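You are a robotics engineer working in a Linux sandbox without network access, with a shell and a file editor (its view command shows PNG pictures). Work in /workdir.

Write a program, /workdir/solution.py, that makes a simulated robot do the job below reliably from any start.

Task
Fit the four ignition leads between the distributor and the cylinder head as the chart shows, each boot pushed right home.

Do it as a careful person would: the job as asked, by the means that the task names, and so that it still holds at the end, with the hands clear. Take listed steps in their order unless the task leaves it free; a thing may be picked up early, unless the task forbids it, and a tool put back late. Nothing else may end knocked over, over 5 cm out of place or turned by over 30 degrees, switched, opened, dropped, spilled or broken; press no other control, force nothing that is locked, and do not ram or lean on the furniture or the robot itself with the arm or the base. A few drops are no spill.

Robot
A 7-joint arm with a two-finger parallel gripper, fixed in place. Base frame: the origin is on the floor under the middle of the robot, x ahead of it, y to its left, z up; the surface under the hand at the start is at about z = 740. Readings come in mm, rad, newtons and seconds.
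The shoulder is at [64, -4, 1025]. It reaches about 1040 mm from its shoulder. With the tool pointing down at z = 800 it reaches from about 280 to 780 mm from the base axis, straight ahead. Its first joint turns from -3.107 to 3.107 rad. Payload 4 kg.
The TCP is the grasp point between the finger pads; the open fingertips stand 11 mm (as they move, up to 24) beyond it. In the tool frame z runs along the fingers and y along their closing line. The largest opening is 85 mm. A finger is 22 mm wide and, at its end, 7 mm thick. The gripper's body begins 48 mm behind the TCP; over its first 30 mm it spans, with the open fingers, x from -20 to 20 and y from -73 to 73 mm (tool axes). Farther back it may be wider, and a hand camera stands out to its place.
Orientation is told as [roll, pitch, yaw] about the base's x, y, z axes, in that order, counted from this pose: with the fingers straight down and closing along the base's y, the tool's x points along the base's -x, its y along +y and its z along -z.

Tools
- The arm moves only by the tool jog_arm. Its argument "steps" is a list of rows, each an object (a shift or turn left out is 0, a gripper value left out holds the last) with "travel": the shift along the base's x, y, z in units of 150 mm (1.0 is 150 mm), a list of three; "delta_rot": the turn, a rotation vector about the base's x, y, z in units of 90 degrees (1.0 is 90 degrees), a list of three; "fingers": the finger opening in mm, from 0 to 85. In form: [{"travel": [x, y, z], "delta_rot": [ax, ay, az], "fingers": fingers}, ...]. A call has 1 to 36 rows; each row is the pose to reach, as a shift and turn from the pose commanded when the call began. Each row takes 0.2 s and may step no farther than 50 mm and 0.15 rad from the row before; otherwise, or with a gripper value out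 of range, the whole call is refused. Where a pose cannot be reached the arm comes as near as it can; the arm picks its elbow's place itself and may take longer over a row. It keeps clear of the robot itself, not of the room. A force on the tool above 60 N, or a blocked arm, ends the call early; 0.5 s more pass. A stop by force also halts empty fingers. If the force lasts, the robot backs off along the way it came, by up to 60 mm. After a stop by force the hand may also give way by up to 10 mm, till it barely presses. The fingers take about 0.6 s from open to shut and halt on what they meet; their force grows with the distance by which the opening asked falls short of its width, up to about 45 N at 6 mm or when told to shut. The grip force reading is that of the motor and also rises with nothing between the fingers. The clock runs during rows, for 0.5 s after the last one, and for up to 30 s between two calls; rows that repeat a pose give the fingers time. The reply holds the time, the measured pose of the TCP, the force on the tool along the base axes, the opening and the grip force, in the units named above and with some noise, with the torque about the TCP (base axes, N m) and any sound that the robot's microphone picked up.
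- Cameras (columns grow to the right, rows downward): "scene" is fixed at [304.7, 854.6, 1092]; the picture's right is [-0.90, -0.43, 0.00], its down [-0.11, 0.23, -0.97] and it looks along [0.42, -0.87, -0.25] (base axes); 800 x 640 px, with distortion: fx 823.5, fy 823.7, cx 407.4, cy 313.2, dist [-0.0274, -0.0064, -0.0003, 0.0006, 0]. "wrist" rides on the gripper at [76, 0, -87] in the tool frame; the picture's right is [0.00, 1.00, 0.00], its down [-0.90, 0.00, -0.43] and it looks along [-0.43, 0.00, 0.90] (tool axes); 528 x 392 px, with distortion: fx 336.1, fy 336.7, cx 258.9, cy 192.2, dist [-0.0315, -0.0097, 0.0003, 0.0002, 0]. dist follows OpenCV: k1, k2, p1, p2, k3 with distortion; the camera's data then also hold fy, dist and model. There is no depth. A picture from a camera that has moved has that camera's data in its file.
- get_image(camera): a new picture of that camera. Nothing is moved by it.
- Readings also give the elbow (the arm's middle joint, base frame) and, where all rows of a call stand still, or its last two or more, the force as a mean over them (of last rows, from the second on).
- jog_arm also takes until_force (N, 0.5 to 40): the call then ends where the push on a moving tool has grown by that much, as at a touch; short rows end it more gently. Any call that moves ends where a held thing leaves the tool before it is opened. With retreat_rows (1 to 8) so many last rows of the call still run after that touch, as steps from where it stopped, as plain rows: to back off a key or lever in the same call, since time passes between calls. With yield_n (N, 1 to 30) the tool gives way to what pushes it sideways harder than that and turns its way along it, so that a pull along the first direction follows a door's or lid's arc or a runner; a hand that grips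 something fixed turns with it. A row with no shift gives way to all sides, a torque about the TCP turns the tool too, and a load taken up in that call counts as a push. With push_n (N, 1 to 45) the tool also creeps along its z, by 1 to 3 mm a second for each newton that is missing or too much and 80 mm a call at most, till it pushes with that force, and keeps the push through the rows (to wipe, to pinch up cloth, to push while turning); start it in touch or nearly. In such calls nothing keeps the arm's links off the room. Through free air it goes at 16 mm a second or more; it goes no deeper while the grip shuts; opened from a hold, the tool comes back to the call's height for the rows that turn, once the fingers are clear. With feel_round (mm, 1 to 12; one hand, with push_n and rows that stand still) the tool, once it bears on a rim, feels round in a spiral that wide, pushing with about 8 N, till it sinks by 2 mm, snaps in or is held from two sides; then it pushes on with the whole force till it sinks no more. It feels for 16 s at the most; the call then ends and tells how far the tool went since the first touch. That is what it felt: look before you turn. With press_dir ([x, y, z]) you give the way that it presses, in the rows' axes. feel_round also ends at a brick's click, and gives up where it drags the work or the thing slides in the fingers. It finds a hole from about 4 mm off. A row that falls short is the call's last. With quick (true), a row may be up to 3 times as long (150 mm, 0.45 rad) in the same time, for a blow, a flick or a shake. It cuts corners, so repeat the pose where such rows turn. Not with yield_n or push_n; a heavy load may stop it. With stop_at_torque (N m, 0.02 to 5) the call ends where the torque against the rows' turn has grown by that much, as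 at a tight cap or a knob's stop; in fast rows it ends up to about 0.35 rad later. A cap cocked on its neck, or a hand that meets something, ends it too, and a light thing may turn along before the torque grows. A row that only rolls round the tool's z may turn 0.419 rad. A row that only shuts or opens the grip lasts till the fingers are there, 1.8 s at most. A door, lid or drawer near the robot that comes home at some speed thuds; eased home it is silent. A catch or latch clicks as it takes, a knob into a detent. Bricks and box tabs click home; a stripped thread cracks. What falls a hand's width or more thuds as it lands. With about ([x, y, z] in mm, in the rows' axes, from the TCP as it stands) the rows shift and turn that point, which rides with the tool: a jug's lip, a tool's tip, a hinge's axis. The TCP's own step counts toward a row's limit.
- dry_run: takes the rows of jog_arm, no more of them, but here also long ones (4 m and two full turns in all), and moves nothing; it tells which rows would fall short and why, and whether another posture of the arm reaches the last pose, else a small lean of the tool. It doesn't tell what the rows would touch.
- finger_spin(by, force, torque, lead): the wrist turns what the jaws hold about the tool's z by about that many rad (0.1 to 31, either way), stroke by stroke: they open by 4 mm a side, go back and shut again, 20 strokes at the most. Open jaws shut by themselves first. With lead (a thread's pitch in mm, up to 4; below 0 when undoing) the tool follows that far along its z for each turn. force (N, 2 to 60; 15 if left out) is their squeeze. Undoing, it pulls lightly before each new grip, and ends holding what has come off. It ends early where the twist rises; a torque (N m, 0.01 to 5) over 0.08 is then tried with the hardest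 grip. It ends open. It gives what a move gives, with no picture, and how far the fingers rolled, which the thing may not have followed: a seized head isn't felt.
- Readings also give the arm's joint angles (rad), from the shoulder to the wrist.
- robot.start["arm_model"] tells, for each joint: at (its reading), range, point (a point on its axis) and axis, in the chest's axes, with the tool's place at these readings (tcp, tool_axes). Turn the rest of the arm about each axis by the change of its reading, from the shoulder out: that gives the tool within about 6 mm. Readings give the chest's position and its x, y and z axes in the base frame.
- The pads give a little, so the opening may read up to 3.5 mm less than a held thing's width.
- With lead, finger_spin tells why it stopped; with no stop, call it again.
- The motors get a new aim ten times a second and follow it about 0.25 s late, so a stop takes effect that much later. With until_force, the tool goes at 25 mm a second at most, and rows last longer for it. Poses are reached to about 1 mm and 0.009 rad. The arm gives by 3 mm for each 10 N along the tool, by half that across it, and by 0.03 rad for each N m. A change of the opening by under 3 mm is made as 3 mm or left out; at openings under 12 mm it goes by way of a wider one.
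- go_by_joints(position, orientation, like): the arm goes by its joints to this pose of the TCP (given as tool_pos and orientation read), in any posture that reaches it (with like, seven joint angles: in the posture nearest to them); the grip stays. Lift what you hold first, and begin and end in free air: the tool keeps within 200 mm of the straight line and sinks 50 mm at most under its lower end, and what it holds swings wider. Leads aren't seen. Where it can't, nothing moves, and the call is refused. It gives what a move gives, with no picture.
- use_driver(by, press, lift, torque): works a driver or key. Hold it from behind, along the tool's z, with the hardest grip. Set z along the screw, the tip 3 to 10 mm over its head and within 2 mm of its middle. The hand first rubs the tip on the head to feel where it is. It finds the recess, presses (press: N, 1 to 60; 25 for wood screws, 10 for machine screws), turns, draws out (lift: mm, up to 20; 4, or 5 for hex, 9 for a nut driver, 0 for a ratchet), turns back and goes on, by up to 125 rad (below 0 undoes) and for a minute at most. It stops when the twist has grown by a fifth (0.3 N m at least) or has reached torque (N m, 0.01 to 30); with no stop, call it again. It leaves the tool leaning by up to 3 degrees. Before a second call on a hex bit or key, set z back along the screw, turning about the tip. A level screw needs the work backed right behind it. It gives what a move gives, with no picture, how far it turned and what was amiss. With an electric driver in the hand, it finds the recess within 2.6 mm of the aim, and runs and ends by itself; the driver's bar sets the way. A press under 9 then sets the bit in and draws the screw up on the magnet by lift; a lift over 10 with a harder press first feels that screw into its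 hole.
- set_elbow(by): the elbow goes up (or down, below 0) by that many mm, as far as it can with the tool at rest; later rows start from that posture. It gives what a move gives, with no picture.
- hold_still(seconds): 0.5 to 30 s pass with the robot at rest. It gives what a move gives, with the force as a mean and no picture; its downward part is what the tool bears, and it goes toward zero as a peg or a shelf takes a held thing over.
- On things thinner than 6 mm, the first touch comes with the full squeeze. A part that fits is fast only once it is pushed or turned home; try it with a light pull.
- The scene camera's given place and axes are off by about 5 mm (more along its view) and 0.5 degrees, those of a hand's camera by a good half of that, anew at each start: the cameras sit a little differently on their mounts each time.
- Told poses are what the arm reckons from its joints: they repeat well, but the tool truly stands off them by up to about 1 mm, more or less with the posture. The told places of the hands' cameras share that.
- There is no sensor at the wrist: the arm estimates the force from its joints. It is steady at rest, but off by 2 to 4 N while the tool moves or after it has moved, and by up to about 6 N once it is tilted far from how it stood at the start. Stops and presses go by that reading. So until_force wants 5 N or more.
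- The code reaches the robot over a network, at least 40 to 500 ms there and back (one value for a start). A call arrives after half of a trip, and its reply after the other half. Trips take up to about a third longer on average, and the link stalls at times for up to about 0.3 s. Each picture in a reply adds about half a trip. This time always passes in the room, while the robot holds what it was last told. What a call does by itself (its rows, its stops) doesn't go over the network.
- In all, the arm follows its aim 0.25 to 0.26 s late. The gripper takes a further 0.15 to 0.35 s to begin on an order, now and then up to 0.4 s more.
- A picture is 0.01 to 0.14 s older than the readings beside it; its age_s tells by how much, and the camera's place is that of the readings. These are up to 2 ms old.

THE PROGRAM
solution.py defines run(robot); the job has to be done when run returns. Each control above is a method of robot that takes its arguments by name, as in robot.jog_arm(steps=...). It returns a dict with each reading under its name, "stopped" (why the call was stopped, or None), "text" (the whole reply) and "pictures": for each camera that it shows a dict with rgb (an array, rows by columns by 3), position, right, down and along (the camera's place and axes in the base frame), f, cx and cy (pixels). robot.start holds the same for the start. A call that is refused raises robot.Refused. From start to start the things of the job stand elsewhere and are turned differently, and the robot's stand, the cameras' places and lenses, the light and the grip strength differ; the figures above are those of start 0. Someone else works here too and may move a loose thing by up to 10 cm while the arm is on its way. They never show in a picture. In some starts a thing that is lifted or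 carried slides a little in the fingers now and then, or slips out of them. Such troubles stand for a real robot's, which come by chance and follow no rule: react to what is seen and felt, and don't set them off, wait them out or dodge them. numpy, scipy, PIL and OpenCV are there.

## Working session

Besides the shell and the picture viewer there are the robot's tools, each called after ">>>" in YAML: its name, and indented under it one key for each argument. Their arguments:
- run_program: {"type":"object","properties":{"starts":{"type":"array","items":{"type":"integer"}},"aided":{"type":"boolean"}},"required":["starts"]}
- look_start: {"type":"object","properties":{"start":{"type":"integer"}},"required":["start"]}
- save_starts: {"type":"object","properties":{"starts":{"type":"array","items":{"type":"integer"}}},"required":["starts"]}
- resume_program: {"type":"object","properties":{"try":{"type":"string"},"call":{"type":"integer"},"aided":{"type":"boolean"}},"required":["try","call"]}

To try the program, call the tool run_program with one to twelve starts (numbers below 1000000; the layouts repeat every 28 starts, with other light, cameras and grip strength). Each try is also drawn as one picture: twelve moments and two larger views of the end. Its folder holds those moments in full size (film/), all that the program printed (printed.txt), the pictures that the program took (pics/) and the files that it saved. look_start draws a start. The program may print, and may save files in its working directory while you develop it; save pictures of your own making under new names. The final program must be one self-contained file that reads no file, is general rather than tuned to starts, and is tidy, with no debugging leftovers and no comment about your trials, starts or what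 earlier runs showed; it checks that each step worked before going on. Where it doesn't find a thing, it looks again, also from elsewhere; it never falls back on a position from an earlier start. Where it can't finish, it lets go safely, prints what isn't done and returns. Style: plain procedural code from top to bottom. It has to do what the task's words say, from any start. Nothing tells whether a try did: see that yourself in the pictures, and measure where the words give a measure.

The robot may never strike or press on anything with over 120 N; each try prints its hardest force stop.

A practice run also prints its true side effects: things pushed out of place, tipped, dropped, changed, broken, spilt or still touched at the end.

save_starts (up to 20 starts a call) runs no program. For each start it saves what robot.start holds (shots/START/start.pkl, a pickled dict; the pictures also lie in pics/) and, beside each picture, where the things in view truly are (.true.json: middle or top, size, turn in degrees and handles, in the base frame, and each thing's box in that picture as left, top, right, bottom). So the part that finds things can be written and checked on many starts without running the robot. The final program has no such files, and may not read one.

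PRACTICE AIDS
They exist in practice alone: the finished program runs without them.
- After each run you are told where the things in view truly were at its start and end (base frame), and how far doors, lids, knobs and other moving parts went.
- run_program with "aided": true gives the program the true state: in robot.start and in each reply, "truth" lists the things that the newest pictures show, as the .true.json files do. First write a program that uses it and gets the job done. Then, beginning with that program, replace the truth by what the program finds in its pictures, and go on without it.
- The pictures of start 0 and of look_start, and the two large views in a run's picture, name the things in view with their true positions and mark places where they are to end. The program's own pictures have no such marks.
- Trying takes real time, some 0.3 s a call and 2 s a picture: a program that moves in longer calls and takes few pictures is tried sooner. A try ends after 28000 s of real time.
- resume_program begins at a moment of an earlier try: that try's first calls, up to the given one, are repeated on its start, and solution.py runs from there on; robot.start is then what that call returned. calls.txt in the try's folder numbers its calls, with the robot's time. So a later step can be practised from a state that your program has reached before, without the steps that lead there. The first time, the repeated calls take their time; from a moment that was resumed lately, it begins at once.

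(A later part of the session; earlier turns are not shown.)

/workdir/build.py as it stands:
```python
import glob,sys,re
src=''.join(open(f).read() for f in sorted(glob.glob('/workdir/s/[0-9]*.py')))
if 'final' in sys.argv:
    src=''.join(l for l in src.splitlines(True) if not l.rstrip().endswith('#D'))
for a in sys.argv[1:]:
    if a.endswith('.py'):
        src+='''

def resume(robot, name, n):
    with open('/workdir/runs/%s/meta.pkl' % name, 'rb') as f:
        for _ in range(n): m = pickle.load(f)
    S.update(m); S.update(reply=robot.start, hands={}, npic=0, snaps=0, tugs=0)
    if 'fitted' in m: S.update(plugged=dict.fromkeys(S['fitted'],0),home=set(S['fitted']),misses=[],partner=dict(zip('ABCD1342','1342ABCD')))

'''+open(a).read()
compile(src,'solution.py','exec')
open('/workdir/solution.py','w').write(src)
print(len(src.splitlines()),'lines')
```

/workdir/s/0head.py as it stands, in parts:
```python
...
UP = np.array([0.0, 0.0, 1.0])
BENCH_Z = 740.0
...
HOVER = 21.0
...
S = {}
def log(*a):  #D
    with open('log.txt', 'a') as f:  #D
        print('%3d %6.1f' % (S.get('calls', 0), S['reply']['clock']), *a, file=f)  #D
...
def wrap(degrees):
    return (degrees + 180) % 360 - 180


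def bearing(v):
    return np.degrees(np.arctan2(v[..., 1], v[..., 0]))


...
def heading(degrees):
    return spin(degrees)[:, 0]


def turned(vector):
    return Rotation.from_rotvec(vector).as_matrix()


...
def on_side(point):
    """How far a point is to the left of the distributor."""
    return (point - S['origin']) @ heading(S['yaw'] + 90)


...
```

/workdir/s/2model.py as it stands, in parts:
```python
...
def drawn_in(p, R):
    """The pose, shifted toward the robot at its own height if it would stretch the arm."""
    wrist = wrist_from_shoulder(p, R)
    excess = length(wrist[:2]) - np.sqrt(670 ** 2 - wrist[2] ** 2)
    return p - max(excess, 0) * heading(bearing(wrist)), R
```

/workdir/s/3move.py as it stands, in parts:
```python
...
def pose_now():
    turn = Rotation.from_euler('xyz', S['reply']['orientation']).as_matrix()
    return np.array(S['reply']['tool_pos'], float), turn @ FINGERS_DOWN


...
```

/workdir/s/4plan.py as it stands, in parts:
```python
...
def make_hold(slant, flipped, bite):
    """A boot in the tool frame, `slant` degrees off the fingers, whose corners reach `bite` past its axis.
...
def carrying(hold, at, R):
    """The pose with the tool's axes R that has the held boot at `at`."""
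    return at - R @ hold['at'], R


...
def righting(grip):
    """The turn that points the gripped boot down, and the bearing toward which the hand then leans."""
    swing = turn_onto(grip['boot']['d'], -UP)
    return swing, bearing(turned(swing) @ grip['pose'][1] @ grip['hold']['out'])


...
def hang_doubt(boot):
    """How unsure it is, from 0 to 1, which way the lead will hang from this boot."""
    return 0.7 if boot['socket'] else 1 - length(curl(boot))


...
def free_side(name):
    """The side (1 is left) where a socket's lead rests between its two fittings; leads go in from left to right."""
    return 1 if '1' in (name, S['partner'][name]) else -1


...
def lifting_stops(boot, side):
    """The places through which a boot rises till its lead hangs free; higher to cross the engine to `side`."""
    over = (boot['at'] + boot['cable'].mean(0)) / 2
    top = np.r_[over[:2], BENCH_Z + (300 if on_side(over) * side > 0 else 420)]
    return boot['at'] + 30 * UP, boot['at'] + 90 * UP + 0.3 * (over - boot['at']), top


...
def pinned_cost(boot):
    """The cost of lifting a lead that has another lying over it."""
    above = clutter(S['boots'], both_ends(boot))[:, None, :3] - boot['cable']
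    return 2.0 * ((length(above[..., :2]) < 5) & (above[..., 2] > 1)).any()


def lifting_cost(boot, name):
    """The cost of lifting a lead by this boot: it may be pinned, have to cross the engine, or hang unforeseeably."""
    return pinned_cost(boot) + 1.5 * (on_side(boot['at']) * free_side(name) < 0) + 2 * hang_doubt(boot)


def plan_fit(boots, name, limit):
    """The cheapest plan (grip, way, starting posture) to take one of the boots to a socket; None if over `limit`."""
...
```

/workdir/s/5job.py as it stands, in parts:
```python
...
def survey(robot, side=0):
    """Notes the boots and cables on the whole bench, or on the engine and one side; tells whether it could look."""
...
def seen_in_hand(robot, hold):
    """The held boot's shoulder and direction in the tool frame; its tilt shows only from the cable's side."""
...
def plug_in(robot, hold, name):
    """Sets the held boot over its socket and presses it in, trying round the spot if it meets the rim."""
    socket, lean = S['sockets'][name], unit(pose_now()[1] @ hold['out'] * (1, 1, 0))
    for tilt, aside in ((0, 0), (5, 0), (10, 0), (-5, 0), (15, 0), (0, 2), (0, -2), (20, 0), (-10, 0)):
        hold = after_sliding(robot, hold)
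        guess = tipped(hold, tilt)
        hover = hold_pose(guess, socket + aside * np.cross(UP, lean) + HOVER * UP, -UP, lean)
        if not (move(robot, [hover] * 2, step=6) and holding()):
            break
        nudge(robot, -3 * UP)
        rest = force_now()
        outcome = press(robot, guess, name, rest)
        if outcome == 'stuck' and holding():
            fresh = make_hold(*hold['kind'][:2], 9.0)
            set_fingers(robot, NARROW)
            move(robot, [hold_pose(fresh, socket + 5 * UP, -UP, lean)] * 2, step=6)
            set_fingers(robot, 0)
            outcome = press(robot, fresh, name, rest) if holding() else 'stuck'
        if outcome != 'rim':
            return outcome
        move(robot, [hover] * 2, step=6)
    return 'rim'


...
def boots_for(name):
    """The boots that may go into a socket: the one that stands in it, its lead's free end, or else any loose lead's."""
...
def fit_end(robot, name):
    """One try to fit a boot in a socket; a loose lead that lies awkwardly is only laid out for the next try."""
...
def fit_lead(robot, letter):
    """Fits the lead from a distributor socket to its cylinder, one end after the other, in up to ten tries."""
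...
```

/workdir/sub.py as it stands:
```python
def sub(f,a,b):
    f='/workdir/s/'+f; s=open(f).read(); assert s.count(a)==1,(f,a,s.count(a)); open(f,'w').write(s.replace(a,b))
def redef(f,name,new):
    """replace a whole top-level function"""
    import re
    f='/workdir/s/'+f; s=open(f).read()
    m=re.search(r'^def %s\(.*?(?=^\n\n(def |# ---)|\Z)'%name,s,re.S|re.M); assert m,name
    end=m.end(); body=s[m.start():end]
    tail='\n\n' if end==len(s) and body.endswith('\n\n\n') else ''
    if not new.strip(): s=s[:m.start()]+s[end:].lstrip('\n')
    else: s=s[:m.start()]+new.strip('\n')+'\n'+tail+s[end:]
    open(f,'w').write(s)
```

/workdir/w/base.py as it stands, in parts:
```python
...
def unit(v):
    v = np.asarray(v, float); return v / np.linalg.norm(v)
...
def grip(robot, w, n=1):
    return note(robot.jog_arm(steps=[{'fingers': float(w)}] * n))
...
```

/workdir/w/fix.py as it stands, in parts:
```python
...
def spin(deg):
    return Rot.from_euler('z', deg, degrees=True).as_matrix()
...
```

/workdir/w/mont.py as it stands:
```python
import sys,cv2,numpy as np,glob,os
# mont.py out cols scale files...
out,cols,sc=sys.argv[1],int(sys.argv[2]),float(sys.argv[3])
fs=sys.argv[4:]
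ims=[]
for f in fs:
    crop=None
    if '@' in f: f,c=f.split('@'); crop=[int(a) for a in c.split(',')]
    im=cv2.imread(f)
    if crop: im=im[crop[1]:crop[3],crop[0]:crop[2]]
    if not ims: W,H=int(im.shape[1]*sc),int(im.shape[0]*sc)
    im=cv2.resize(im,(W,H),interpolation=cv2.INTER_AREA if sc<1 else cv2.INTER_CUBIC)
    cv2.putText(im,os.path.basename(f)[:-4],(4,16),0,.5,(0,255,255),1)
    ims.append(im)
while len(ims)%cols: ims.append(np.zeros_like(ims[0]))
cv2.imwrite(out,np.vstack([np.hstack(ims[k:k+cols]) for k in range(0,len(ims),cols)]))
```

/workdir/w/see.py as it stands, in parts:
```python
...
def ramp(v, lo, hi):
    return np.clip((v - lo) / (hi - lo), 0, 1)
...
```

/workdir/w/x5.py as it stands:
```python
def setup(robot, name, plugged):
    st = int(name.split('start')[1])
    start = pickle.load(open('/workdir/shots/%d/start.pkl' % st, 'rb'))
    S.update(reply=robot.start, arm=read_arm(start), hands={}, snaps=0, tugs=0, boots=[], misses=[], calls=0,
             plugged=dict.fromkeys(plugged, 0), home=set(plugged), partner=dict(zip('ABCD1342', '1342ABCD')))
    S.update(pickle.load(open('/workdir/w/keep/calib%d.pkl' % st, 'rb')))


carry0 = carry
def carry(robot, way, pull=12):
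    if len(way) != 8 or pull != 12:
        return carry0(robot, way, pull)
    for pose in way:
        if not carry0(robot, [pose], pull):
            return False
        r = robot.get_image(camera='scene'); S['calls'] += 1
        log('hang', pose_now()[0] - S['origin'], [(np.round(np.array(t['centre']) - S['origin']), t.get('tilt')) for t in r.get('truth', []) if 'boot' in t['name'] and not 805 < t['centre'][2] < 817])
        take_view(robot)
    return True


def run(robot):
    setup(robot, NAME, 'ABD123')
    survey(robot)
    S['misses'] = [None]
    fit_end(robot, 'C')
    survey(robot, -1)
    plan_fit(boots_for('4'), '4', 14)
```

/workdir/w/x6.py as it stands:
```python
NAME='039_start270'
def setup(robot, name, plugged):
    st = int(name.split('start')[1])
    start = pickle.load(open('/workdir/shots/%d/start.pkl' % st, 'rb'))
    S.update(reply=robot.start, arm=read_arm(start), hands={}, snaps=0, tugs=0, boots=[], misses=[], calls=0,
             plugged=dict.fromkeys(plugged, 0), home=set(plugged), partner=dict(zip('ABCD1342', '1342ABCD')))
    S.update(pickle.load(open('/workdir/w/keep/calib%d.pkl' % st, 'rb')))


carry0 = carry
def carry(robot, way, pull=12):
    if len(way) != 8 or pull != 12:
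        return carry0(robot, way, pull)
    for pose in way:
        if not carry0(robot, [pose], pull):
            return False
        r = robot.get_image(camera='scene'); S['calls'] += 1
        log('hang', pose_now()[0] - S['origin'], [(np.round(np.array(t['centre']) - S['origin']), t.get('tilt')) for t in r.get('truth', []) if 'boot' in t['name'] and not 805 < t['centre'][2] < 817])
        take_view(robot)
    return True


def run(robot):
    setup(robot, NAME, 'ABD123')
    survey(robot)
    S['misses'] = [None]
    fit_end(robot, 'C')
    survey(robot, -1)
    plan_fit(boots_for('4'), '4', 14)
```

View /workdir/w/a.png

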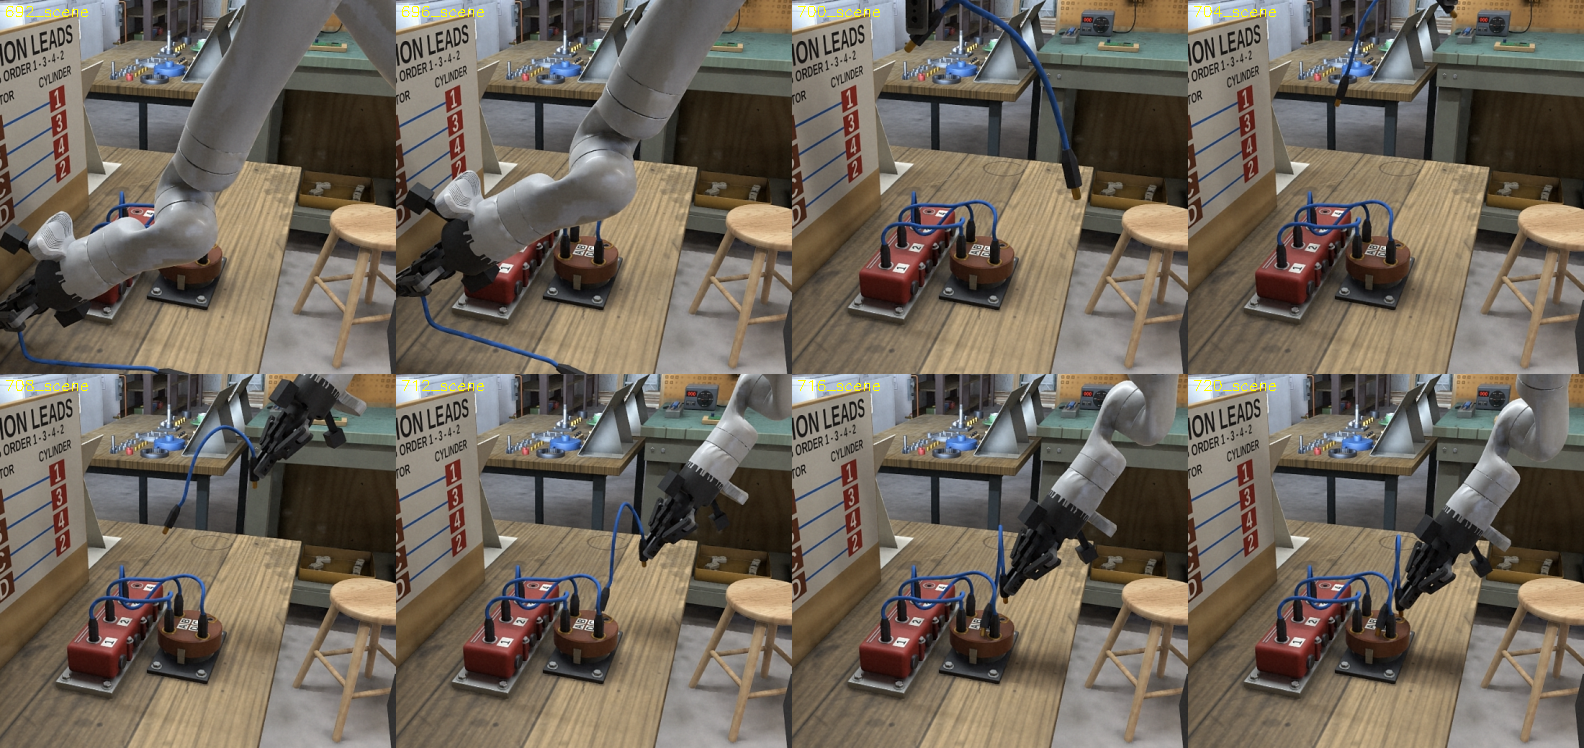

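```bash
cd /workdir && python3 - <<'E'
exec(open('sub.py').read())
redef('4plan.py','first_end_options','''
def first_end_options(grip, name, lean, landing):
    """For a lead that is loose at both ends: (cost, turn about the vertical, the spot for its free end)."""
    about = wrap(lean - grip['lean'])
    spots, costs = landing
    costs = costs + (wrap(bearing(spots - S['sockets'][name]) - grip['droop'] - about) / 45) ** 2
    if grip['boot']['socket']:
        # A lead that is laid anew has to come to lie differently.
        costs = costs + 2 * ramp(abs(about), 40, 15)
    return [(costs.min() + abs(turn) / 600, turn, spots[np.argmin(costs)])
            for turn in (about, about - 360 * np.sign(about)) if abs(turn) < 290]
''')
redef('4plan.py','first_end_way','''
def first_end_way(grip, name, about, spot):
    """Lifts the lead clear, turns it, and comes down tipped toward the spot, so that its free end trails there."""
    hold, R, socket = grip['hold'], grip['pose'][1], S['sockets'][name]
    swing = righting(grip)[0]
    steep = min((turned(share * swing) @ R for share in np.linspace(0, 1, 11)), key=lambda A: A[2, 2])
    upright = spin(about) @ turned(swing) @ R
    aslant = turned(np.radians(30) * unit(np.cross(UP, spot - socket))) @ upright
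    margin = 90 * hang_doubt(grip['boot']) * heading(S['yaw'] + 90 * free_side(name))
    x, y, _ = spot + margin - 152 * heading(grip['droop'] + about)
    low, high, top = lifting_stops(grip['boot'], free_side(name))
    stops = ((low, R), (high, R), (top, steep), (np.r_[x, y, top[2]], spin(about) @ steep),
             (np.r_[x, y, BENCH_Z + 270], aslant), (np.r_[x, y, BENCH_Z + 125], aslant),
             (socket + 45 * UP, aslant), (socket + HOVER * UP, upright))
    way = [carrying(hold, *stop) for stop in stops]
    return way[:2] + [drawn_in(*pose) for pose in way[2:5]] + way[5:]
''')
E
python3 build.py w/x6.py
```

```text
1710 lines
```

>>> resume_program:
  try: "039_start270"
  call: 592
  aided: true

```text
start 270: the program ran to its end; ended at 1216 s after 120 calls; force stops 0; side effects: none; picture: runs/042_start270/film.png
truly, at the start (base frame, mm): ignition lead middle [609.0, 50.0, 753.0]; ignition lead boot middle [471.0, 74.0, 747.0], turned 72.0 degrees; ignition lead boot middle [713.0, -22.0, 747.0], turned 62.0 degrees; ignition lead middle [533.0, 220.0, 744.0]; ignition lead boot middle [410.0, 167.0, 747.0], turned 103.0 degrees; ignition lead boot middle [667.0, 227.0, 747.0], turned 103.0 degrees; ignition lead middle [585.0, -320.0, 744.0]; ignition lead boot middle [451.0, -311.0, 747.0], turned 97.0 degrees; ignition lead boot middle [713.0, -281.0, 747.0], turned 97.0 degrees; ignition lead middle [577.0, -398.0, 744.0]; ignition lead boot middle [444.0, -422.0, 747.0], turned 111.0 degrees; ignition lead boot middle [691.0, -329.0, 747.0], turned 111.0 degrees
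truly, at the end (base frame, mm): ignition lead middle [503.0, -219.0, 833.0]; ignition lead boot middle [537.0, -335.0, 765.0], turned 25.0 degrees; ignition lead boot middle [467.0, -118.0, 809.0], turned -124.0 degrees; ignition lead middle [552.0, -6.0, 874.0]; ignition lead boot middle [523.0, -62.0, 809.0], turned 67.0 degrees; ignition lead boot middle [624.0, 12.0, 815.0], turned 142.0 degrees; ignition lead middle [584.0, -100.0, 850.0]; ignition lead boot middle [523.0, -118.0, 809.0], turned 53.0 degrees; ignition lead boot middle [624.0, -124.0, 815.0], turned -122.0 degrees; ignition lead middle [540.0, -80.0, 867.0]; ignition lead boot middle [467.0, -62.0, 809.0], turned -37.0 degrees; ignition lead boot middle [624.0, -56.0, 815.0], turned -81.0 degrees
```

```bash
cd /workdir && cat > w/hg.sh <<'E'
grep -v "push" /workdir/runs/$1*/log.txt | grep -E "plan|hang|hand|press|seated|shut|jog|short|=====" | sed 's/array//g' | cut -c1-170
E
sh w/hg.sh 042;  python3 w/mont.py w/a.png 4 0.6 $(ls runs/042_start270/pics/*scene.png | tail -7 | head -4 | sed 's/$/@200,0,750,520/')
```

```text
 21 1053.8 plan C 236 7 ('kind (35, False, 5.8) w 28 grip 0.40 static 3.08 carry 0.00 strain 0.69 about -154 swing [ 570. -296.  740.] lean 210', ([731.34, 161.05, 749.83
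 33 1077.4 plan C 132 9 ('kind (35, False, 5.8) w 28 grip 0.40 static 3.08 carry 0.00 strain 0.77 about -155 swing [ 570. -296.  740.] lean 210', ([730.53, 160.83, 748.32
 41 1089.1 shut 15.7 47.0 [-0.13 -0.12  0.57] [ 2.2 -0.5  2.2]
 43 1090.2 hand 11 [ 0.12 -0.27  0.08] [ 0. -0. -0.] 15.7 ERR [0.64 0.27 0.34] tilt 90/90 yaw 95/95.0
 45 1092.2 hang [206.02 248.03  54.8 ] [(([-49., 243.,   8.]), 90), (([222., 249.,  37.]), 90)]
 49 1096.8 hang [184.62 251.03 115.5 ] [(([-51., 243.,  11.]), 74), (([201., 253.,  97.]), 90)]
 53 1113.9 hang [ 20.82 216.73 454.4 ] [(([-151.,  232.,  303.]), 18), (([ 17., 217., 430.]), 37)]
 57 1130.7 hang [ -62.38 -144.07  453.9 ] [(([ 104., -101.,  295.]), 18), (([ -58., -142.,  429.]), 37)]
 61 1139.1 hang [ -72.98 -166.97  294.9 ] [(([  33., -290.,  114.]), 7), (([ -62., -151.,  279.]), 30)]
 65 1147.1 hang [ -72.58 -166.87  150.3 ] [(([  41., -297.,   26.]), 22), (([ -62., -151.,  135.]), 30)]
 69 1154.1 hang [-34.78 -49.07 128.8 ] [(([  38., -265.,   23.]), 41), (([-24., -33., 113.]), 30)]
 73 1157.5 hang [-42.58 -36.67 107.3 ] [(([  40., -242.,   24.]), 36), (([-28., -28.,  90.]), 1)]
 78 1160.1 hand 20 [0.05 0.55 0.03] [ 0.  0. -0.] 15.7 ERR [1.1  0.16 0.87] tilt 0/1 yaw 120/-119.0
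 90 1172.2    jog: None snap [ 3.1 -1.1 23.8]
 95 1179.2 press C home [ 3.5 -0.6  1.8]
102 1189.5 seated C home 0.25
120 1215.5 plan 4 1376 17 ('kind (25, False, 11.0) w 28 grip 0.10 static 0.47 carry 0.07 strain 0.04 about -3 swing 47.0 lean 270', ([ 538.06, -340.52,  755.11]), ([-0.42
```

View /workdir/w/a.png

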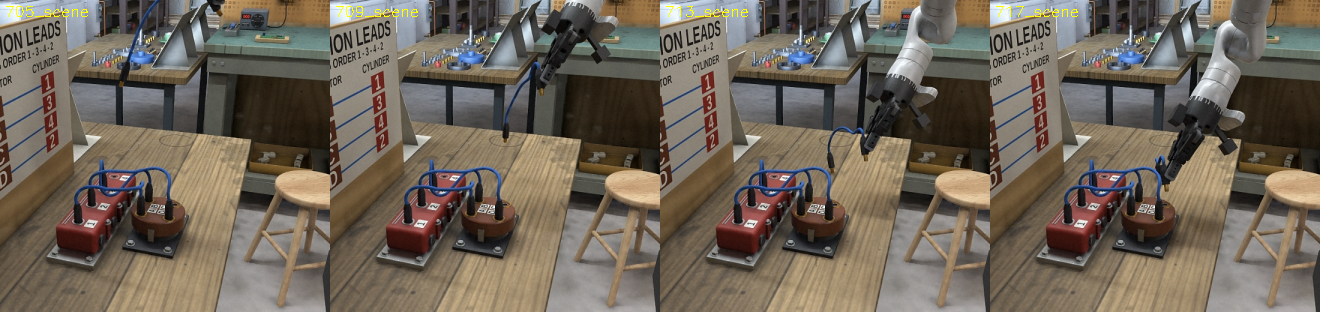

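```bash
cd /workdir && python3 - <<'E'
exec(open('sub.py').read())
sub('4plan.py',"""    margin = 90 * hang_doubt(grip['boot']) * heading(S['yaw'] + 90 * free_side(name))
    x, y, _ = spot + margin - 152""","    x, y, _ = spot - 152")
redef('4plan.py','hang_doubt','')
redef('4plan.py','lifting_cost','''
def lifting_cost(boot, name):
    """The cost of lifting a lead by this boot: it may be pinned, or have to cross the engine."""
    return pinned_cost(boot) + 1.5 * (on_side(boot['at']) * free_side(name) < 0)
''')
E
grep -n hang_doubt s/*.py; python3 - <<'E'
s=open('/workdir/w/x5.py').read()
s=s[:s.index('def run')]
open('/workdir/w/x5.py','w').write(s)
E
(cat w/x5.py; cat <<'E'
def run(robot):
    t = robot.start['clock']
    if t < 300:
        r = robot.get_image(camera='wrist')
        print([(t['centre'], t.get('tilt')) for t in r['truth'] if 'boot' in t['name'] and t['centre'][2] > 800], robot.start['orientation'], robot.start['grip_width'])
        return
    setup(robot, '038_start328', 'ABD123')
    survey(robot)
    S['misses'] = [None]
    fit_end(robot, 'C')
    survey(robot, -1)
    plan_fit(boots_for('4'), '4', 14)
E
) > w/x6.py; python3 build.py w/x6.py
```

```text
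1708 lines
```

>>> resume_program:
  try: "038_start328"
  call: 475
  aided: true

```text
start 328: the program ran to its end; ended at 1300 s after 119 calls; force stops 0; side effects: none; picture: runs/043_start328/film.png
truly, at the start (base frame, mm): ignition lead middle [683.0, 235.0, 755.0]; ignition lead boot middle [539.0, 221.0, 747.0], turned 89.0 degrees; ignition lead boot middle [808.0, 214.0, 748.0], turned 76.0 degrees; ignition lead middle [648.0, 402.0, 744.0]; ignition lead boot middle [519.0, 366.0, 747.0], turned 95.0 degrees; ignition lead boot middle [782.0, 390.0, 747.0], turned 95.0 degrees; ignition lead middle [658.0, -68.0, 744.0]; ignition lead boot middle [534.0, -17.0, 747.0], turned 78.0 degrees; ignition lead middle [731.0, -234.0, 744.0]; ignition lead boot middle [596.0, -240.0, 747.0], turned 103.0 degrees; ignition lead boot middle [853.0, -179.0, 747.0], turned 103.0 degrees
truly, at the end (base frame, mm): ignition lead middle [604.0, -1.0, 838.0]; ignition lead boot middle [662.0, -97.0, 762.0], turned 121.0 degrees; ignition lead boot middle [567.0, 82.0, 809.0], turned -162.0 degrees; ignition lead middle [697.0, 164.0, 866.0]; ignition lead boot middle [724.0, 212.0, 815.0], turned -129.0 degrees; ignition lead boot middle [623.0, 138.0, 809.0], turned -38.0 degrees; ignition lead middle [642.0, 121.0, 863.0]; ignition lead boot middle [567.0, 138.0, 809.0], turned -7.0 degrees; ignition lead boot middle [724.0, 144.0, 815.0], turned -113.0 degrees; ignition lead middle [681.0, 95.0, 843.0]; ignition lead boot middle [623.0, 82.0, 809.0], turned 68.0 degrees; ignition lead boot middle [724.0, 76.0, 815.0], turned -88.0 degrees
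```

>>> resume_program:
  try: "039_start270"
  call: 62
  aided: true

```text
start 270: the program ran to its end; ended at 145 s after 1 calls; force stops 0; side effects: ig lead1 is still touched; picture: runs/044_start270/film.png
truly, at the start (base frame, mm): ignition lead middle [609.0, 50.0, 753.0]; ignition lead boot middle [471.0, 74.0, 747.0], turned 72.0 degrees; ignition lead boot middle [713.0, -22.0, 747.0], turned 62.0 degrees; ignition lead middle [533.0, 220.0, 744.0]; ignition lead boot middle [410.0, 167.0, 747.0], turned 103.0 degrees; ignition lead boot middle [667.0, 227.0, 747.0], turned 103.0 degrees; ignition lead middle [585.0, -320.0, 744.0]; ignition lead boot middle [451.0, -311.0, 747.0], turned 97.0 degrees; ignition lead boot middle [713.0, -281.0, 747.0], turned 97.0 degrees; ignition lead middle [577.0, -398.0, 744.0]; ignition lead boot middle [444.0, -422.0, 747.0], turned 111.0 degrees; ignition lead boot middle [691.0, -329.0, 747.0], turned 111.0 degrees
truly, at the end (base frame, mm): ignition lead middle [609.0, 50.0, 753.0]; ignition lead boot middle [471.0, 74.0, 747.0], turned 72.0 degrees; ignition lead boot middle [713.0, -22.0, 747.0], turned 62.0 degrees; ignition lead middle [528.0, 32.0, 847.0]; ignition lead boot middle [522.0, -63.0, 830.0], turned 68.0 degrees; ignition lead boot middle [556.0, 134.0, 766.0], turned 139.0 degrees; ignition lead middle [585.0, -320.0, 744.0]; ignition lead boot middle [451.0, -311.0, 747.0], turned 97.0 degrees; ignition lead boot middle [713.0, -281.0, 747.0], turned 97.0 degrees; ignition lead middle [577.0, -398.0, 744.0]; ignition lead boot middle [444.0, -422.0, 747.0], turned 111.0 degrees; ignition lead boot middle [691.0, -329.0, 747.0], turned 111.0 degrees
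[([522.0, -63.0, 830.0], 11)] [0.0, -0.956, 0.784] 14.8
```

```bash
cd /workdir && sh w/hg.sh 043
```

```text
 21 1099.5 plan C 160 10 ('kind (55, False, 5.8) w 28 grip 0.70 static 4.26 carry 0.00 strain 0.80 about 179 swing [670. -95. 740.] lean 150', ([807.  , 294.8 , 747.66]),
 31 1124.3 plan C 180 14 ('kind (45, False, 5.8) w 28 grip 0.40 static 3.21 carry 0.00 strain 1.10 about 177 swing [670. -95. 740.] lean 150', ([806.38, 295.05, 748.53]),
 39 1139.4 shut 16.1 49.7 [-0.04  0.78  0.71] [-0.1 -0.9 -0.9]
 41 1140.8 hand 11 [-0.13  0.57 -0.07] [-0.  0.  0.] 16.1 ERR [0.82 0.32 1.2 ] tilt 88/89 yaw 62/61.0
 43 1143.7 hang [185.85 196.4   58.  ] [(([-51., 242.,   8.]), 90), (([199., 190.,  37.]), 89)]
 47 1150.2 hang [167.95 207.3  118.4 ] [(([-54., 244.,  11.]), 74), (([181., 200.,  96.]), 89)]
 51 1172.2 hang [-113.55   92.9   453.7 ] [(([-251.,  165.,  269.]), 15), (([-117.,   94.,  428.]), 46)]
 55 1185.8 hang [ -58.95 -141.    453.2 ] [(([  70., -227.,  267.]), 15), (([ -57., -143.,  427.]), 46)]
 59 1195.8 hang [ -70.75 -142.8   304.  ] [(([  37., -274.,  130.]), 14), (([ -59., -144.,  281.]), 32)]
 63 1205.6 hang [ -69.35 -141.9   157.  ] [(([  49., -277.,   27.]), 10), (([ -58., -143.,  134.]), 33)]
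 67 1214.2 hang [-36.05 -32.9  133.7 ] [(([  52., -252.,   21.]), 45), (([-24., -34., 111.]), 33)]
 71 1219.4 hang [-44.45 -18.9  106.2 ] [(([  59., -214.,   23.]), 39), (([-28., -29.,  90.]), 3)]
 76 1224.5 hand 20 [0.16 0.33 0.09] [-0.    0.01  0.  ] 16.1 ERR [0.35 0.42 0.25] tilt 0/3 yaw 100/-162.0
 89 1245.2    jog: None snap [ 0.  -1.7 26. ]
 95 1255.5 press C home [2.5 1.8 0.3]
102 1268.5 seated C home 0.0
119 1299.2 plan 4 924 12 ('kind (35, False, 11.0) w 28 grip 0.00 static 0.33 carry 0.07 strain 0.37 about -23 swing 38.0 lean 270', ([ 663.57, -105.88,  751.92]), ([ 0.1 
```

```bash
cd /workdir && sed -n 54,66p runs/039_start270/calls.txt | tr '\n' ';'; (cat w/x5.py; cat <<'E'
def run(robot):
    setup(robot, '039_start270', '')
    hold = make_hold(55, False, 5.8)
    p, R = pose_now()
    print(hold['at'], (S['sockets']['A'] + HOVER * UP - p) @ R)
    hold['at'] = (S['sockets']['A'] + HOVER * UP - p) @ R * (1, 0, 1)
    hold['seen'] = seen_in_hand(robot, hold)
    print(plug_in(robot, hold, 'A'))
    seen_in_hand(robot, hold)
E
) > w/x6.py; python3 build.py w/x6.py
```

```text
54 106.9 s jog_arm;55 107.9 s jog_arm;56 109.1 s jog_arm;57 110.2 s hold_still;58 110.3 s get_image;59 132.3 s jog_arm;60 143.8 s jog_arm;61 144.9 s hold_still;62 145.0 s get_image;63 146.0 s jog_arm;64 147.0 s jog_arm;65 148.0 s jog_arm;66 149.0 s jog_arm;1705 lines
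```

>>> resume_program:
  try: "039_start270"
  call: 62
  aided: true

```text
start 270: the program ran to its end; ended at 189 s after 46 calls; force stops 0; side effects: ig lead1 is still touched; picture: runs/045_start270/film.png
truly, at the start (base frame, mm): ignition lead middle [609.0, 50.0, 753.0]; ignition lead boot middle [471.0, 74.0, 747.0], turned 72.0 degrees; ignition lead boot middle [713.0, -22.0, 747.0], turned 62.0 degrees; ignition lead middle [533.0, 220.0, 744.0]; ignition lead boot middle [410.0, 167.0, 747.0], turned 103.0 degrees; ignition lead boot middle [667.0, 227.0, 747.0], turned 103.0 degrees; ignition lead middle [585.0, -320.0, 744.0]; ignition lead boot middle [451.0, -311.0, 747.0], turned 97.0 degrees; ignition lead boot middle [713.0, -281.0, 747.0], turned 97.0 degrees; ignition lead middle [577.0, -398.0, 744.0]; ignition lead boot middle [444.0, -422.0, 747.0], turned 111.0 degrees; ignition lead boot middle [691.0, -329.0, 747.0], turned 111.0 degrees
truly, at the end (base frame, mm): ignition lead middle [609.0, 50.0, 753.0]; ignition lead boot middle [471.0, 74.0, 747.0], turned 72.0 degrees; ignition lead boot middle [713.0, -22.0, 747.0], turned 62.0 degrees; ignition lead middle [521.0, 30.0, 835.0]; ignition lead boot middle [523.0, -62.0, 809.0], turned 67.0 degrees; ignition lead boot middle [553.0, 138.0, 765.0], turned 145.0 degrees; ignition lead middle [585.0, -320.0, 744.0]; ignition lead boot middle [451.0, -311.0, 747.0], turned 97.0 degrees; ignition lead boot middle [713.0, -281.0, 747.0], turned 97.0 degrees; ignition lead middle [577.0, -398.0, 744.0]; ignition lead boot middle [691.0, -329.0, 747.0], turned 111.0 degrees
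[ 9.96  0.   31.59] [ 9.78  0.22 31.5 ]
home
```

```bash
cd /workdir && cut -c12-130 runs/045*/log.txt | sed 's/  */ /g' | head -75
```

```text
hand 1 [-0.11 0.3 -0.07] [-0. 0. 0.] 14.8 ERR [1.39 0.82 1.36] tilt 0/11 yaw 135/68.0
hand 2 [-0.09 0.28 -0.06] [-0. -0. 0.] 14.8 ERR [1.39 0.82 1.36] tilt 0/11 yaw 135/68.0
 push [-0. -0. -3.] [-0.9 -0.8 -0.4] sh [-0.12 -0.12 14.48] 14.8
 push [-0. -0. -3.] [-1.9 -0.9 3.3] sh [ 0.17 -0.16 14.06] 14.8
 push [-0.38 -0.18 -3. ] [-0.6 -0.1 8. ] sh [ 0.17 0. 14.3 ] 14.8
 push [-0.31 -0.11 -3. ] [-1.7 -0.2 13.5] sh [ 0.39 -0.07 14.25] 14.8
press A rim [1.7 0.3 2.1]
hand 3 [-0.39 0.05 -0.23] [-0. -0. 0.] 14.8 ERR [1.83 0.86 1.04] tilt 0/11 yaw 119/68.0
 push [-0. -0. -3.] [0.1 0.4 0.6] sh [ 0.36 -0.01 14.77] 14.8
 push [-0. -0. -3.] [-1. -0.1 5.2] sh [ 0.35 -0.07 14.35] 14.8
 push [-0.2 -0.02 -3. ] [-2. -0.5 10.7] sh [ 0.45 -0.09 14.36] 14.8
 push [-0.5 -0.11 -3. ] [-1.5 -0.6 15.4] sh [ 0.75 0.01 14.35] 14.8
press A rim [0.9 0.2 2.1]
hand 4 [-0.11 0.44 -0.07] [-0. -0. 0.] 14.8 ERR [1.55 0.58 1.68] tilt 5/6 yaw 138/67.0
 push [-0. -0. -3.] [-0.9 0.3 -0.2] sh [-0.19 0.18 15.22] 14.8
 push [-0. -0. -3.] [-1.6 0.1 3.1] sh [-0.02 0.41 13.88] 14.8
 push [-0.32 0.02 -3. ] [-0.5 0. 7.2] sh [ 0.22 0.39 13.54] 14.8
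 push [-0.26 0.01 -3. ] [2.7 1.6 7. ] sh [ 1.16 0.71 10.58] 14.8
 push [ 0.41 0.33 -3. ] [1.2 1.1 6.3] sh [1.43 0.68 7.04] 14.8
 push [ 0.45 0.38 -3. ] [-0.1 -0.4 10.8] sh [1.42 0.68 6.61] 14.8
 push [ 0.2 0.11 -3. ] [-1.1 -0.8 15.5] sh [1.44 0.65 6.14] 14.8
 push [-0.12 -0.1 -3. ] [-2.9 -1.6 19.6] sh [1.33 0.72 5.45] 14.8
 push [-0.64 -0.37 -3. ] [-3.8 -1.5 22.9] sh [1.14 0.63 4.14] 14.8
 jog: None snap [ 4.4 -0.7 24.4]
 push [-1.08 -0.49 -3. ] [-0.1 0.4 22.5] sh [1.22 0.54 1.31] 14.8
 push last [-0.9 -0.8 35.5] 0.6740211320700382
 push final [-0.6 -1.9 36. ] 0.6174199276766785
press A home [1.6 1.8 1.6]
hand 5 [0. 0. 0.] [ 0. -0. 0.] 14.8 ERR [1.94 0.87 1.85] tilt 10/1 yaw 134/67.0
```

```bash
cd /workdir && python3 - <<'E'
exec(open('sub.py').read())
sub('5job.py',"((0, 0), (5, 0), (10, 0), (-5, 0), (15, 0), (0, 2), (0, -2), (20, 0), (-10, 0))","((0, 0), (4, 0), (8, 0), (12, 0), (16, 0), (-4, 0), (0, 2), (0, -2), (-8, 0), (20, 0))")
E
sed -n 676,681p runs/039_start270/calls.txt | tr '\n' ';'; (cat w/x5.py; cat <<'E'
def run(robot):
    setup(robot, '039_start270', 'ABCD123')
    survey(robot)
    S['misses'] = [None] * 3
    fit_end(robot, 'C')
    fit_lead(robot, 'C')
    print(S['home'])
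E
) > w/x6.py; python3 build.py w/x6.py
```

```text
676 1185.7 s jog_arm;677 1187.8 s go_by_joints;678 1189.2 s jog_arm;679 1192.2 s go_by_joints;680 1195.2 s go_by_joints;681 1196.4 s hold_still;1703 lines
```

>>> resume_program:
  try: "039_start270"
  call: 678
  aided: true

```text
start 270: the program ran to its end; ended at 1436 s after 169 calls; force stops 0; side effects: none; picture: runs/046_start270/film.png
truly, at the start (base frame, mm): ignition lead middle [609.0, 50.0, 753.0]; ignition lead boot middle [471.0, 74.0, 747.0], turned 72.0 degrees; ignition lead boot middle [713.0, -22.0, 747.0], turned 62.0 degrees; ignition lead middle [533.0, 220.0, 744.0]; ignition lead boot middle [410.0, 167.0, 747.0], turned 103.0 degrees; ignition lead boot middle [667.0, 227.0, 747.0], turned 103.0 degrees; ignition lead middle [585.0, -320.0, 744.0]; ignition lead boot middle [451.0, -311.0, 747.0], turned 97.0 degrees; ignition lead boot middle [713.0, -281.0, 747.0], turned 97.0 degrees; ignition lead middle [577.0, -398.0, 744.0]; ignition lead boot middle [444.0, -422.0, 747.0], turned 111.0 degrees; ignition lead boot middle [691.0, -329.0, 747.0], turned 111.0 degrees
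truly, at the end (base frame, mm): ignition lead middle [558.0, -136.0, 866.0]; ignition lead boot middle [467.0, -118.0, 809.0], turned -40.0 degrees; ignition lead boot middle [624.0, -192.0, 815.0], turned -19.0 degrees; ignition lead middle [552.0, -6.0, 874.0]; ignition lead boot middle [523.0, -62.0, 809.0], turned 67.0 degrees; ignition lead boot middle [624.0, 12.0, 815.0], turned 142.0 degrees; ignition lead middle [584.0, -100.0, 850.0]; ignition lead boot middle [523.0, -118.0, 809.0], turned 53.0 degrees; ignition lead boot middle [624.0, -124.0, 815.0], turned -122.0 degrees; ignition lead middle [540.0, -80.0, 867.0]; ignition lead boot middle [467.0, -62.0, 809.0], turned -37.0 degrees; ignition lead boot middle [624.0, -56.0, 815.0], turned -81.0 degrees; leaflet middle [896.0, -360.0, 873.0], turned 90.0 degrees
{'A', '1', 'C', '2', '3', '4', 'D', 'B'}
```

>>> resume_program:
  try: "039_start270"
  call: 1098
  aided: true

```text
start 270: the program ran to its end; ended at 2246 s after 169 calls; force stops 0; side effects: none; picture: runs/047_start270/film.png
truly, at the start (base frame, mm): ignition lead middle [609.0, 50.0, 753.0]; ignition lead boot middle [471.0, 74.0, 747.0], turned 72.0 degrees; ignition lead boot middle [713.0, -22.0, 747.0], turned 62.0 degrees; ignition lead middle [533.0, 220.0, 744.0]; ignition lead boot middle [410.0, 167.0, 747.0], turned 103.0 degrees; ignition lead boot middle [667.0, 227.0, 747.0], turned 103.0 degrees; ignition lead middle [585.0, -320.0, 744.0]; ignition lead boot middle [451.0, -311.0, 747.0], turned 97.0 degrees; ignition lead boot middle [713.0, -281.0, 747.0], turned 97.0 degrees; ignition lead middle [577.0, -398.0, 744.0]; ignition lead boot middle [444.0, -422.0, 747.0], turned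 111.0 degrees; ignition lead boot middle [691.0, -329.0, 747.0], turned 111.0 degrees
truly, at the end (base frame, mm): ignition lead middle [550.0, -137.0, 869.0]; ignition lead boot middle [467.0, -118.0, 809.0], turned -97.0 degrees; ignition lead boot middle [624.0, -192.0, 815.0], turned 65.0 degrees; ignition lead middle [552.0, -6.0, 874.0]; ignition lead boot middle [523.0, -62.0, 809.0], turned 67.0 degrees; ignition lead boot middle [624.0, 12.0, 815.0], turned 142.0 degrees; ignition lead middle [585.0, -97.0, 854.0]; ignition lead boot middle [523.0, -118.0, 809.0], turned 55.0 degrees; ignition lead boot middle [624.0, -124.0, 815.0], turned -122.0 degrees; ignition lead middle [542.0, -78.0, 864.0]; ignition lead boot middle [467.0, -62.0, 809.0], turned -36.0 degrees; ignition lead boot middle [625.0, -56.0, 815.0], turned -78.0 degrees; leaflet middle [896.0, -360.0, 873.0], turned 90.0 degrees
{'2', 'C', '3', '1', 'D', 'B', '4', 'A'}
```

```bash
cd /workdir && sh w/hg.sh 046 | grep -vE "hand|shut" | sed 's/  */ /g' | cut -c1-150; echo; sh w/hg.sh 047 | grep -vE "hand|shut" | sed 's/  */ /g' | cut -c1-150
```

```text
 21 1222.0 plan C 568 41 ('kind (45, False, 11.0) w 28 grip 0.00 static 5.81 carry 0.00 strain 0.80 about -82 swing [ 570. -296. 740.] lean 210', ([ 5
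 30 1241.1 plan C 300 6 ('kind (65, False, 11.0) w 28 grip 0.60 static 6.26 carry 0.00 strain 0.19 about -81 swing [ 570. -296. 740.] lean 210', ([ 57
 41 1255.8 short [-0.01 0.01 -2.31] [ 0. -0. -0.] [-0.47 0.83 0.05 1.51 0.3 0.57 -0.94]
 42 1255.8 hang [ 72.42 -257.17 54.1 ] [(([ 75., -264., 36.]), 83), (([ -6., -20., 64.]), 85)]
 46 1260.6 hang [ 63.42 -235.47 118.8 ] [(([ 67., -243., 100.]), 83)]
 50 1271.0 hang [ 44.82 -191.87 323.3 ] [(([ 46., -195., 303.]), 66), (([ -9., -54., 123.]), 19)]
 54 1278.2 hang [ -22.78 -302.17 323.7 ] [(([ -25., -304., 304.]), 66), (([ 109., -231., 123.]), 19)]
 58 1282.8 hang [ -43.28 -327.17 290.6 ] [(([ -32., -315., 281.]), 30), (([ 78., -432., 173.]), 21)]
 62 1290.5 hang [ -43.68 -327.07 145.1 ] [(([ -32., -314., 136.]), 30), (([ 92., -414., 26.]), 24)]
 66 1303.9 hang [-36.18 -46.17 122.9 ] [(([-25., -33., 114.]), 30), (([ 88., -178., 26.]), 22)]
 70 1307.1 hang [-41.68 -36.07 101.1 ] [(([-28., -27., 90.]), 0), (([ 87., -162., 31.]), 21)]
 87 1321.9 jog: None snap [ 2.6 -0.9 25.1]
 93 1329.9 press C home [2.1 2. 2.2]
100 1340.1 seated C home 0.25
118 1366.3 ===== 4 0
118 1366.3 plan 4 965 13 ('kind (25, False, 11.0) w 28 grip 0.10 static 0.41 carry 0.07 strain 0.04 about -30 swing 23.0 lean 270', ([ 586.34, -253.36
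126 1380.7 plan 4 976 14 ('kind (25, False, 11.0) w 28 grip 0.10 static 0.41 carry 0.07 strain 0.04 about -29 swing 23.0 lean 270', ([ 586.58, -254.06
154 1416.7 jog: None snap [ 2.3 -0.6 24.9]
161 1425.7 press 4 home [ 3.5 -0.7 0.7]
163 1428.5 short [-1.74 0.39 -2.39] [ 0.01 0.01 -0. ] [-0.51 1.06 0.14 0.85 -0.48 1.5 -0.88]
168 1435.5 seated 4 home 0.5

 22 2032.8 plan C 328 13 ('kind (25, False, 5.8) w 28 grip 0.50 static 1.16 carry 0.00 strain 0.88 about -105 swing [ 570. -296. 740.] lean 195', ([ 5
 33 2051.9 plan C 199 12 ('kind (25, False, 5.8) w 28 grip 0.50 static 1.16 carry 0.00 strain 0.86 about -104 swing [ 570. -296. 740.] lean 195', ([ 5
 47 2069.6 hang [ 59.72 -250.17 53.7 ] [(([ 67., -265., 37.]), 87), (([ -0., -14., 64.]), 90)]
 51 2074.3 hang [ 50.72 -228.07 116.2 ] [(([ 59., -243., 100.]), 87), (([-10., -2., 65.]), 84)]
 55 2085.0 hang [ 47.02 -203.07 333.5 ] [(([ 45., -199., 310.]), 27), (([-14., -44., 186.]), 19)]
 59 2092.2 hang [ -44.58 -111.37 332.7 ] [(([ -39., -110., 310.]), 29), (([121., -95., 177.]), 20)]
 63 2095.9 hang [ -51.58 -128.87 298.6 ] [(([ -42., -117., 280.]), 31), (([ 75., -223., 149.]), 15)]
 67 2103.7 hang [ -51.18 -127.97 152.3 ] [(([ -42., -116., 134.]), 31), (([ 89., -217., 26.]), 26)]
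 71 2109.2 hang [-34.18 -44.57 130. ] [(([-25., -33., 112.]), 31), (([ 82., -205., 27.]), 11)]
 75 2112.4 hang [-42.08 -31.37 108. ] [(([-29., -28., 89.]), 4), (([ 97., -161., 27.]), 17)]
 92 2128.9 jog: None snap [-0.8 -0.9 23.2]
 97 2135.9 press C home [ 3. -1.4 -0.1]
104 2148.1 seated C home 1.0
121 2172.2 ===== 4 0
121 2172.2 plan 4 662 11 ('kind (25, False, 11.0) w 28 grip 0.10 static 0.85 carry 0.07 strain 0.06 about 7 swing 22.0 lean 270', ([ 592.81, -253.63, 
127 2191.1 plan 4 668 11 ('kind (25, False, 11.0) w 28 grip 0.10 static 0.84 carry 0.07 strain 0.06 about 7 swing 22.0 lean 270', ([ 592.39, -253.89, 
155 2227.6 jog: None snap [ 2.2 0.2 25.5]
161 2235.8 press 4 home [ 2.9 -0.6 1.5]
163 2238.6 short [-3.27 0.24 -2. ] [-0. 0.01 -0. ] [-0.54 1.05 0.07 0.87 -0.42 1.48 -0.91]
168 2245.7 seated 4 home 0.25
```

```bash
cd /workdir && tail -2 runs/041_start270/calls.txt; head -2 runs/041_start270/calls.txt;  sed -n 552,558p runs/038_start328/calls.txt | tr '\n' ';'
```

```text
734 1241.0 s hold_still
735 1241.1 s get_image
1 8.1 s go_by_joints
2 9.2 s hold_still
552 1265.2 s go_by_joints;553 1267.2 s jog_arm;554 1272.3 s go_by_joints;555 1277.4 s go_by_joints;556 1278.9 s hold_still;557 1279.5 s get_image;558 1282.6 s go_by_joints;
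```

>>> resume_program:
  try: "041_start270"
  call: 735
  aided: true

```text
start 270: the program ran to its end; ended at 1471 s after 168 calls; force stops 0; side effects: none; picture: runs/048_start270/film.png
truly, at the start (base frame, mm): ignition lead middle [609.0, 50.0, 753.0]; ignition lead boot middle [471.0, 74.0, 747.0], turned 72.0 degrees; ignition lead boot middle [713.0, -22.0, 747.0], turned 62.0 degrees; ignition lead middle [533.0, 220.0, 744.0]; ignition lead boot middle [410.0, 167.0, 747.0], turned 103.0 degrees; ignition lead boot middle [667.0, 227.0, 747.0], turned 103.0 degrees; ignition lead middle [585.0, -320.0, 744.0]; ignition lead boot middle [451.0, -311.0, 747.0], turned 97.0 degrees; ignition lead boot middle [713.0, -281.0, 747.0], turned 97.0 degrees; ignition lead middle [577.0, -398.0, 744.0]; ignition lead boot middle [444.0, -422.0, 747.0], turned 111.0 degrees; ignition lead boot middle [691.0, -329.0, 747.0], turned 111.0 degrees
truly, at the end (base frame, mm): ignition lead middle [536.0, -170.0, 865.0]; ignition lead boot middle [624.0, -192.0, 815.0], turned 37.0 degrees; ignition lead boot middle [467.0, -118.0, 809.0], turned -169.0 degrees; ignition lead middle [552.0, -6.0, 874.0]; ignition lead boot middle [523.0, -62.0, 809.0], turned 67.0 degrees; ignition lead boot middle [624.0, 12.0, 815.0], turned 142.0 degrees; ignition lead middle [584.0, -100.0, 850.0]; ignition lead boot middle [523.0, -118.0, 809.0], turned 53.0 degrees; ignition lead boot middle [624.0, -124.0, 815.0], turned -122.0 degrees; ignition lead middle [540.0, -80.0, 867.0]; ignition lead boot middle [467.0, -62.0, 809.0], turned -37.0 degrees; ignition lead boot middle [624.0, -56.0, 815.0], turned -81.0 degrees; leaflet middle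 [896.0, -360.0, 873.0], turned 90.0 degrees
{'1', '2', '4', '3', 'B', 'A', 'D', 'C'}
```

```bash
cd /workdir && sh w/hg.sh 048 | grep -vE "hand|shut" | sed 's/  */ /g' | cut -c1-150; sed -i "s/039_start270/038_start328/" w/x6.py; python3 build.py w/x6.py
```

```text
 21 1270.0 plan C 2627 1 ('kind (25, False, 11.0) w 28 grip 0.29 static 0.55 carry 0.00 strain 0.04 about -45 swing [ 467. -323. 740.] lean 225', ([ 4
 29 1286.4 plan C 4826 2 ('kind (25, False, 11.0) w 28 grip 0.10 static 0.29 carry 0.00 strain 0.05 about -41 swing [ 467. -323. 740.] lean 240', ([ 4
 45 1303.8 hang [-31.68 -42.17 125.7 ] [(([ 78., -221., 24.]), 35), (([-31., -32., 108.]), 10)]
 49 1308.5 hang [-24.78 -56.17 189.4 ] [(([ 43., -192., 27.]), 8), (([-24., -46., 172.]), 10)]
 53 1316.3 hang [ -6.78 -85.67 329.7 ] [(([ 81., -203., 166.]), 8), (([ -8., -77., 311.]), 2)]
 57 1320.0 hang [ -4.28 -91.17 330.3 ] [(([ -22., -234., 163.]), 8), (([ 1., -84., 311.]), 1)]
 61 1323.7 hang [ -4.78 -105.37 292.1 ] [(([ -9., -231., 98.]), 4), (([ -0., -90., 280.]), 31)]
 65 1331.5 hang [ -4.68 -105.07 146.8 ] [(([ -9., -251., 24.]), 34), (([ -0., -89., 134.]), 31)]
 69 1336.1 hang [-32.98 -50.37 124. ] [(([ -13., -238., 27.]), 1), (([-28., -34., 111.]), 31)]
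 73 1339.4 hang [-31.98 -35.87 108.7 ] [(([-28., -28., 90.]), 2)]
 91 1355.3 jog: None snap [ 2.1 0.1 33.5]
 97 1363.4 press C home [ 2.9 -1.4 -0.2]
 99 1366.6 short [-2.18 0.32 -1.55] [-0. 0.01 -0. ] [-0.8 0.59 -0.18 1.94 -0.51 0.74 -1.05]
104 1374.0 seated C home 0.0
121 1397.7 ===== 4 0
121 1397.7 plan 4 1464 16 ('kind (25, False, 11.0) w 28 grip 0.10 static 0.49 carry 0.07 strain 0.04 about -3 swing 60.0 lean 270', ([ 485.7 , -353.46
127 1412.8 plan 4 1476 16 ('kind (25, False, 11.0) w 28 grip 0.10 static 0.49 carry 0.07 strain 0.04 about -4 swing 60.0 lean 270', ([ 485.42, -354.37
154 1453.1 jog: None snap [ 0.3 -1.5 23.6]
160 1461.1 press 4 home [ 3.6 -0.6 1.1]
167 1470.8 seated 4 home 0.25
1703 lines
```

>>> resume_program:
  try: "038_start328"
  call: 553
  aided: true

```text
start 328: the program ran to its end; ended at 1593 s after 177 calls; force stops 0; side effects: none; picture: runs/049_start328/film.png
truly, at the start (base frame, mm): ignition lead middle [683.0, 235.0, 755.0]; ignition lead boot middle [539.0, 221.0, 747.0], turned 89.0 degrees; ignition lead boot middle [808.0, 214.0, 748.0], turned 76.0 degrees; ignition lead middle [648.0, 402.0, 744.0]; ignition lead boot middle [519.0, 366.0, 747.0], turned 95.0 degrees; ignition lead boot middle [782.0, 390.0, 747.0], turned 95.0 degrees; ignition lead middle [658.0, -68.0, 744.0]; ignition lead boot middle [534.0, -17.0, 747.0], turned 78.0 degrees; ignition lead middle [731.0, -234.0, 744.0]; ignition lead boot middle [596.0, -240.0, 747.0], turned 103.0 degrees; ignition lead boot middle [853.0, -179.0, 747.0], turned 103.0 degrees
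truly, at the end (base frame, mm): ignition lead middle [631.0, 36.0, 867.0]; ignition lead boot middle [724.0, 8.0, 815.0], turned 172.0 degrees; ignition lead boot middle [567.0, 82.0, 809.0], turned 152.0 degrees; ignition lead middle [697.0, 164.0, 866.0]; ignition lead boot middle [724.0, 212.0, 815.0], turned -129.0 degrees; ignition lead boot middle [623.0, 138.0, 809.0], turned -38.0 degrees; ignition lead middle [642.0, 121.0, 863.0]; ignition lead boot middle [567.0, 138.0, 809.0], turned -7.0 degrees; ignition lead boot middle [724.0, 144.0, 815.0], turned -113.0 degrees; ignition lead middle [681.0, 95.0, 843.0]; ignition lead boot middle [623.0, 82.0, 809.0], turned 68.0 degrees; ignition lead boot middle [724.0, 76.0, 815.0], turned -88.0 degrees; leaflet middle [996.0, -160.0, 873.0], turned 90.0 degrees
{'C', '4', '2', '1', 'B', 'A', 'D', '3'}
```

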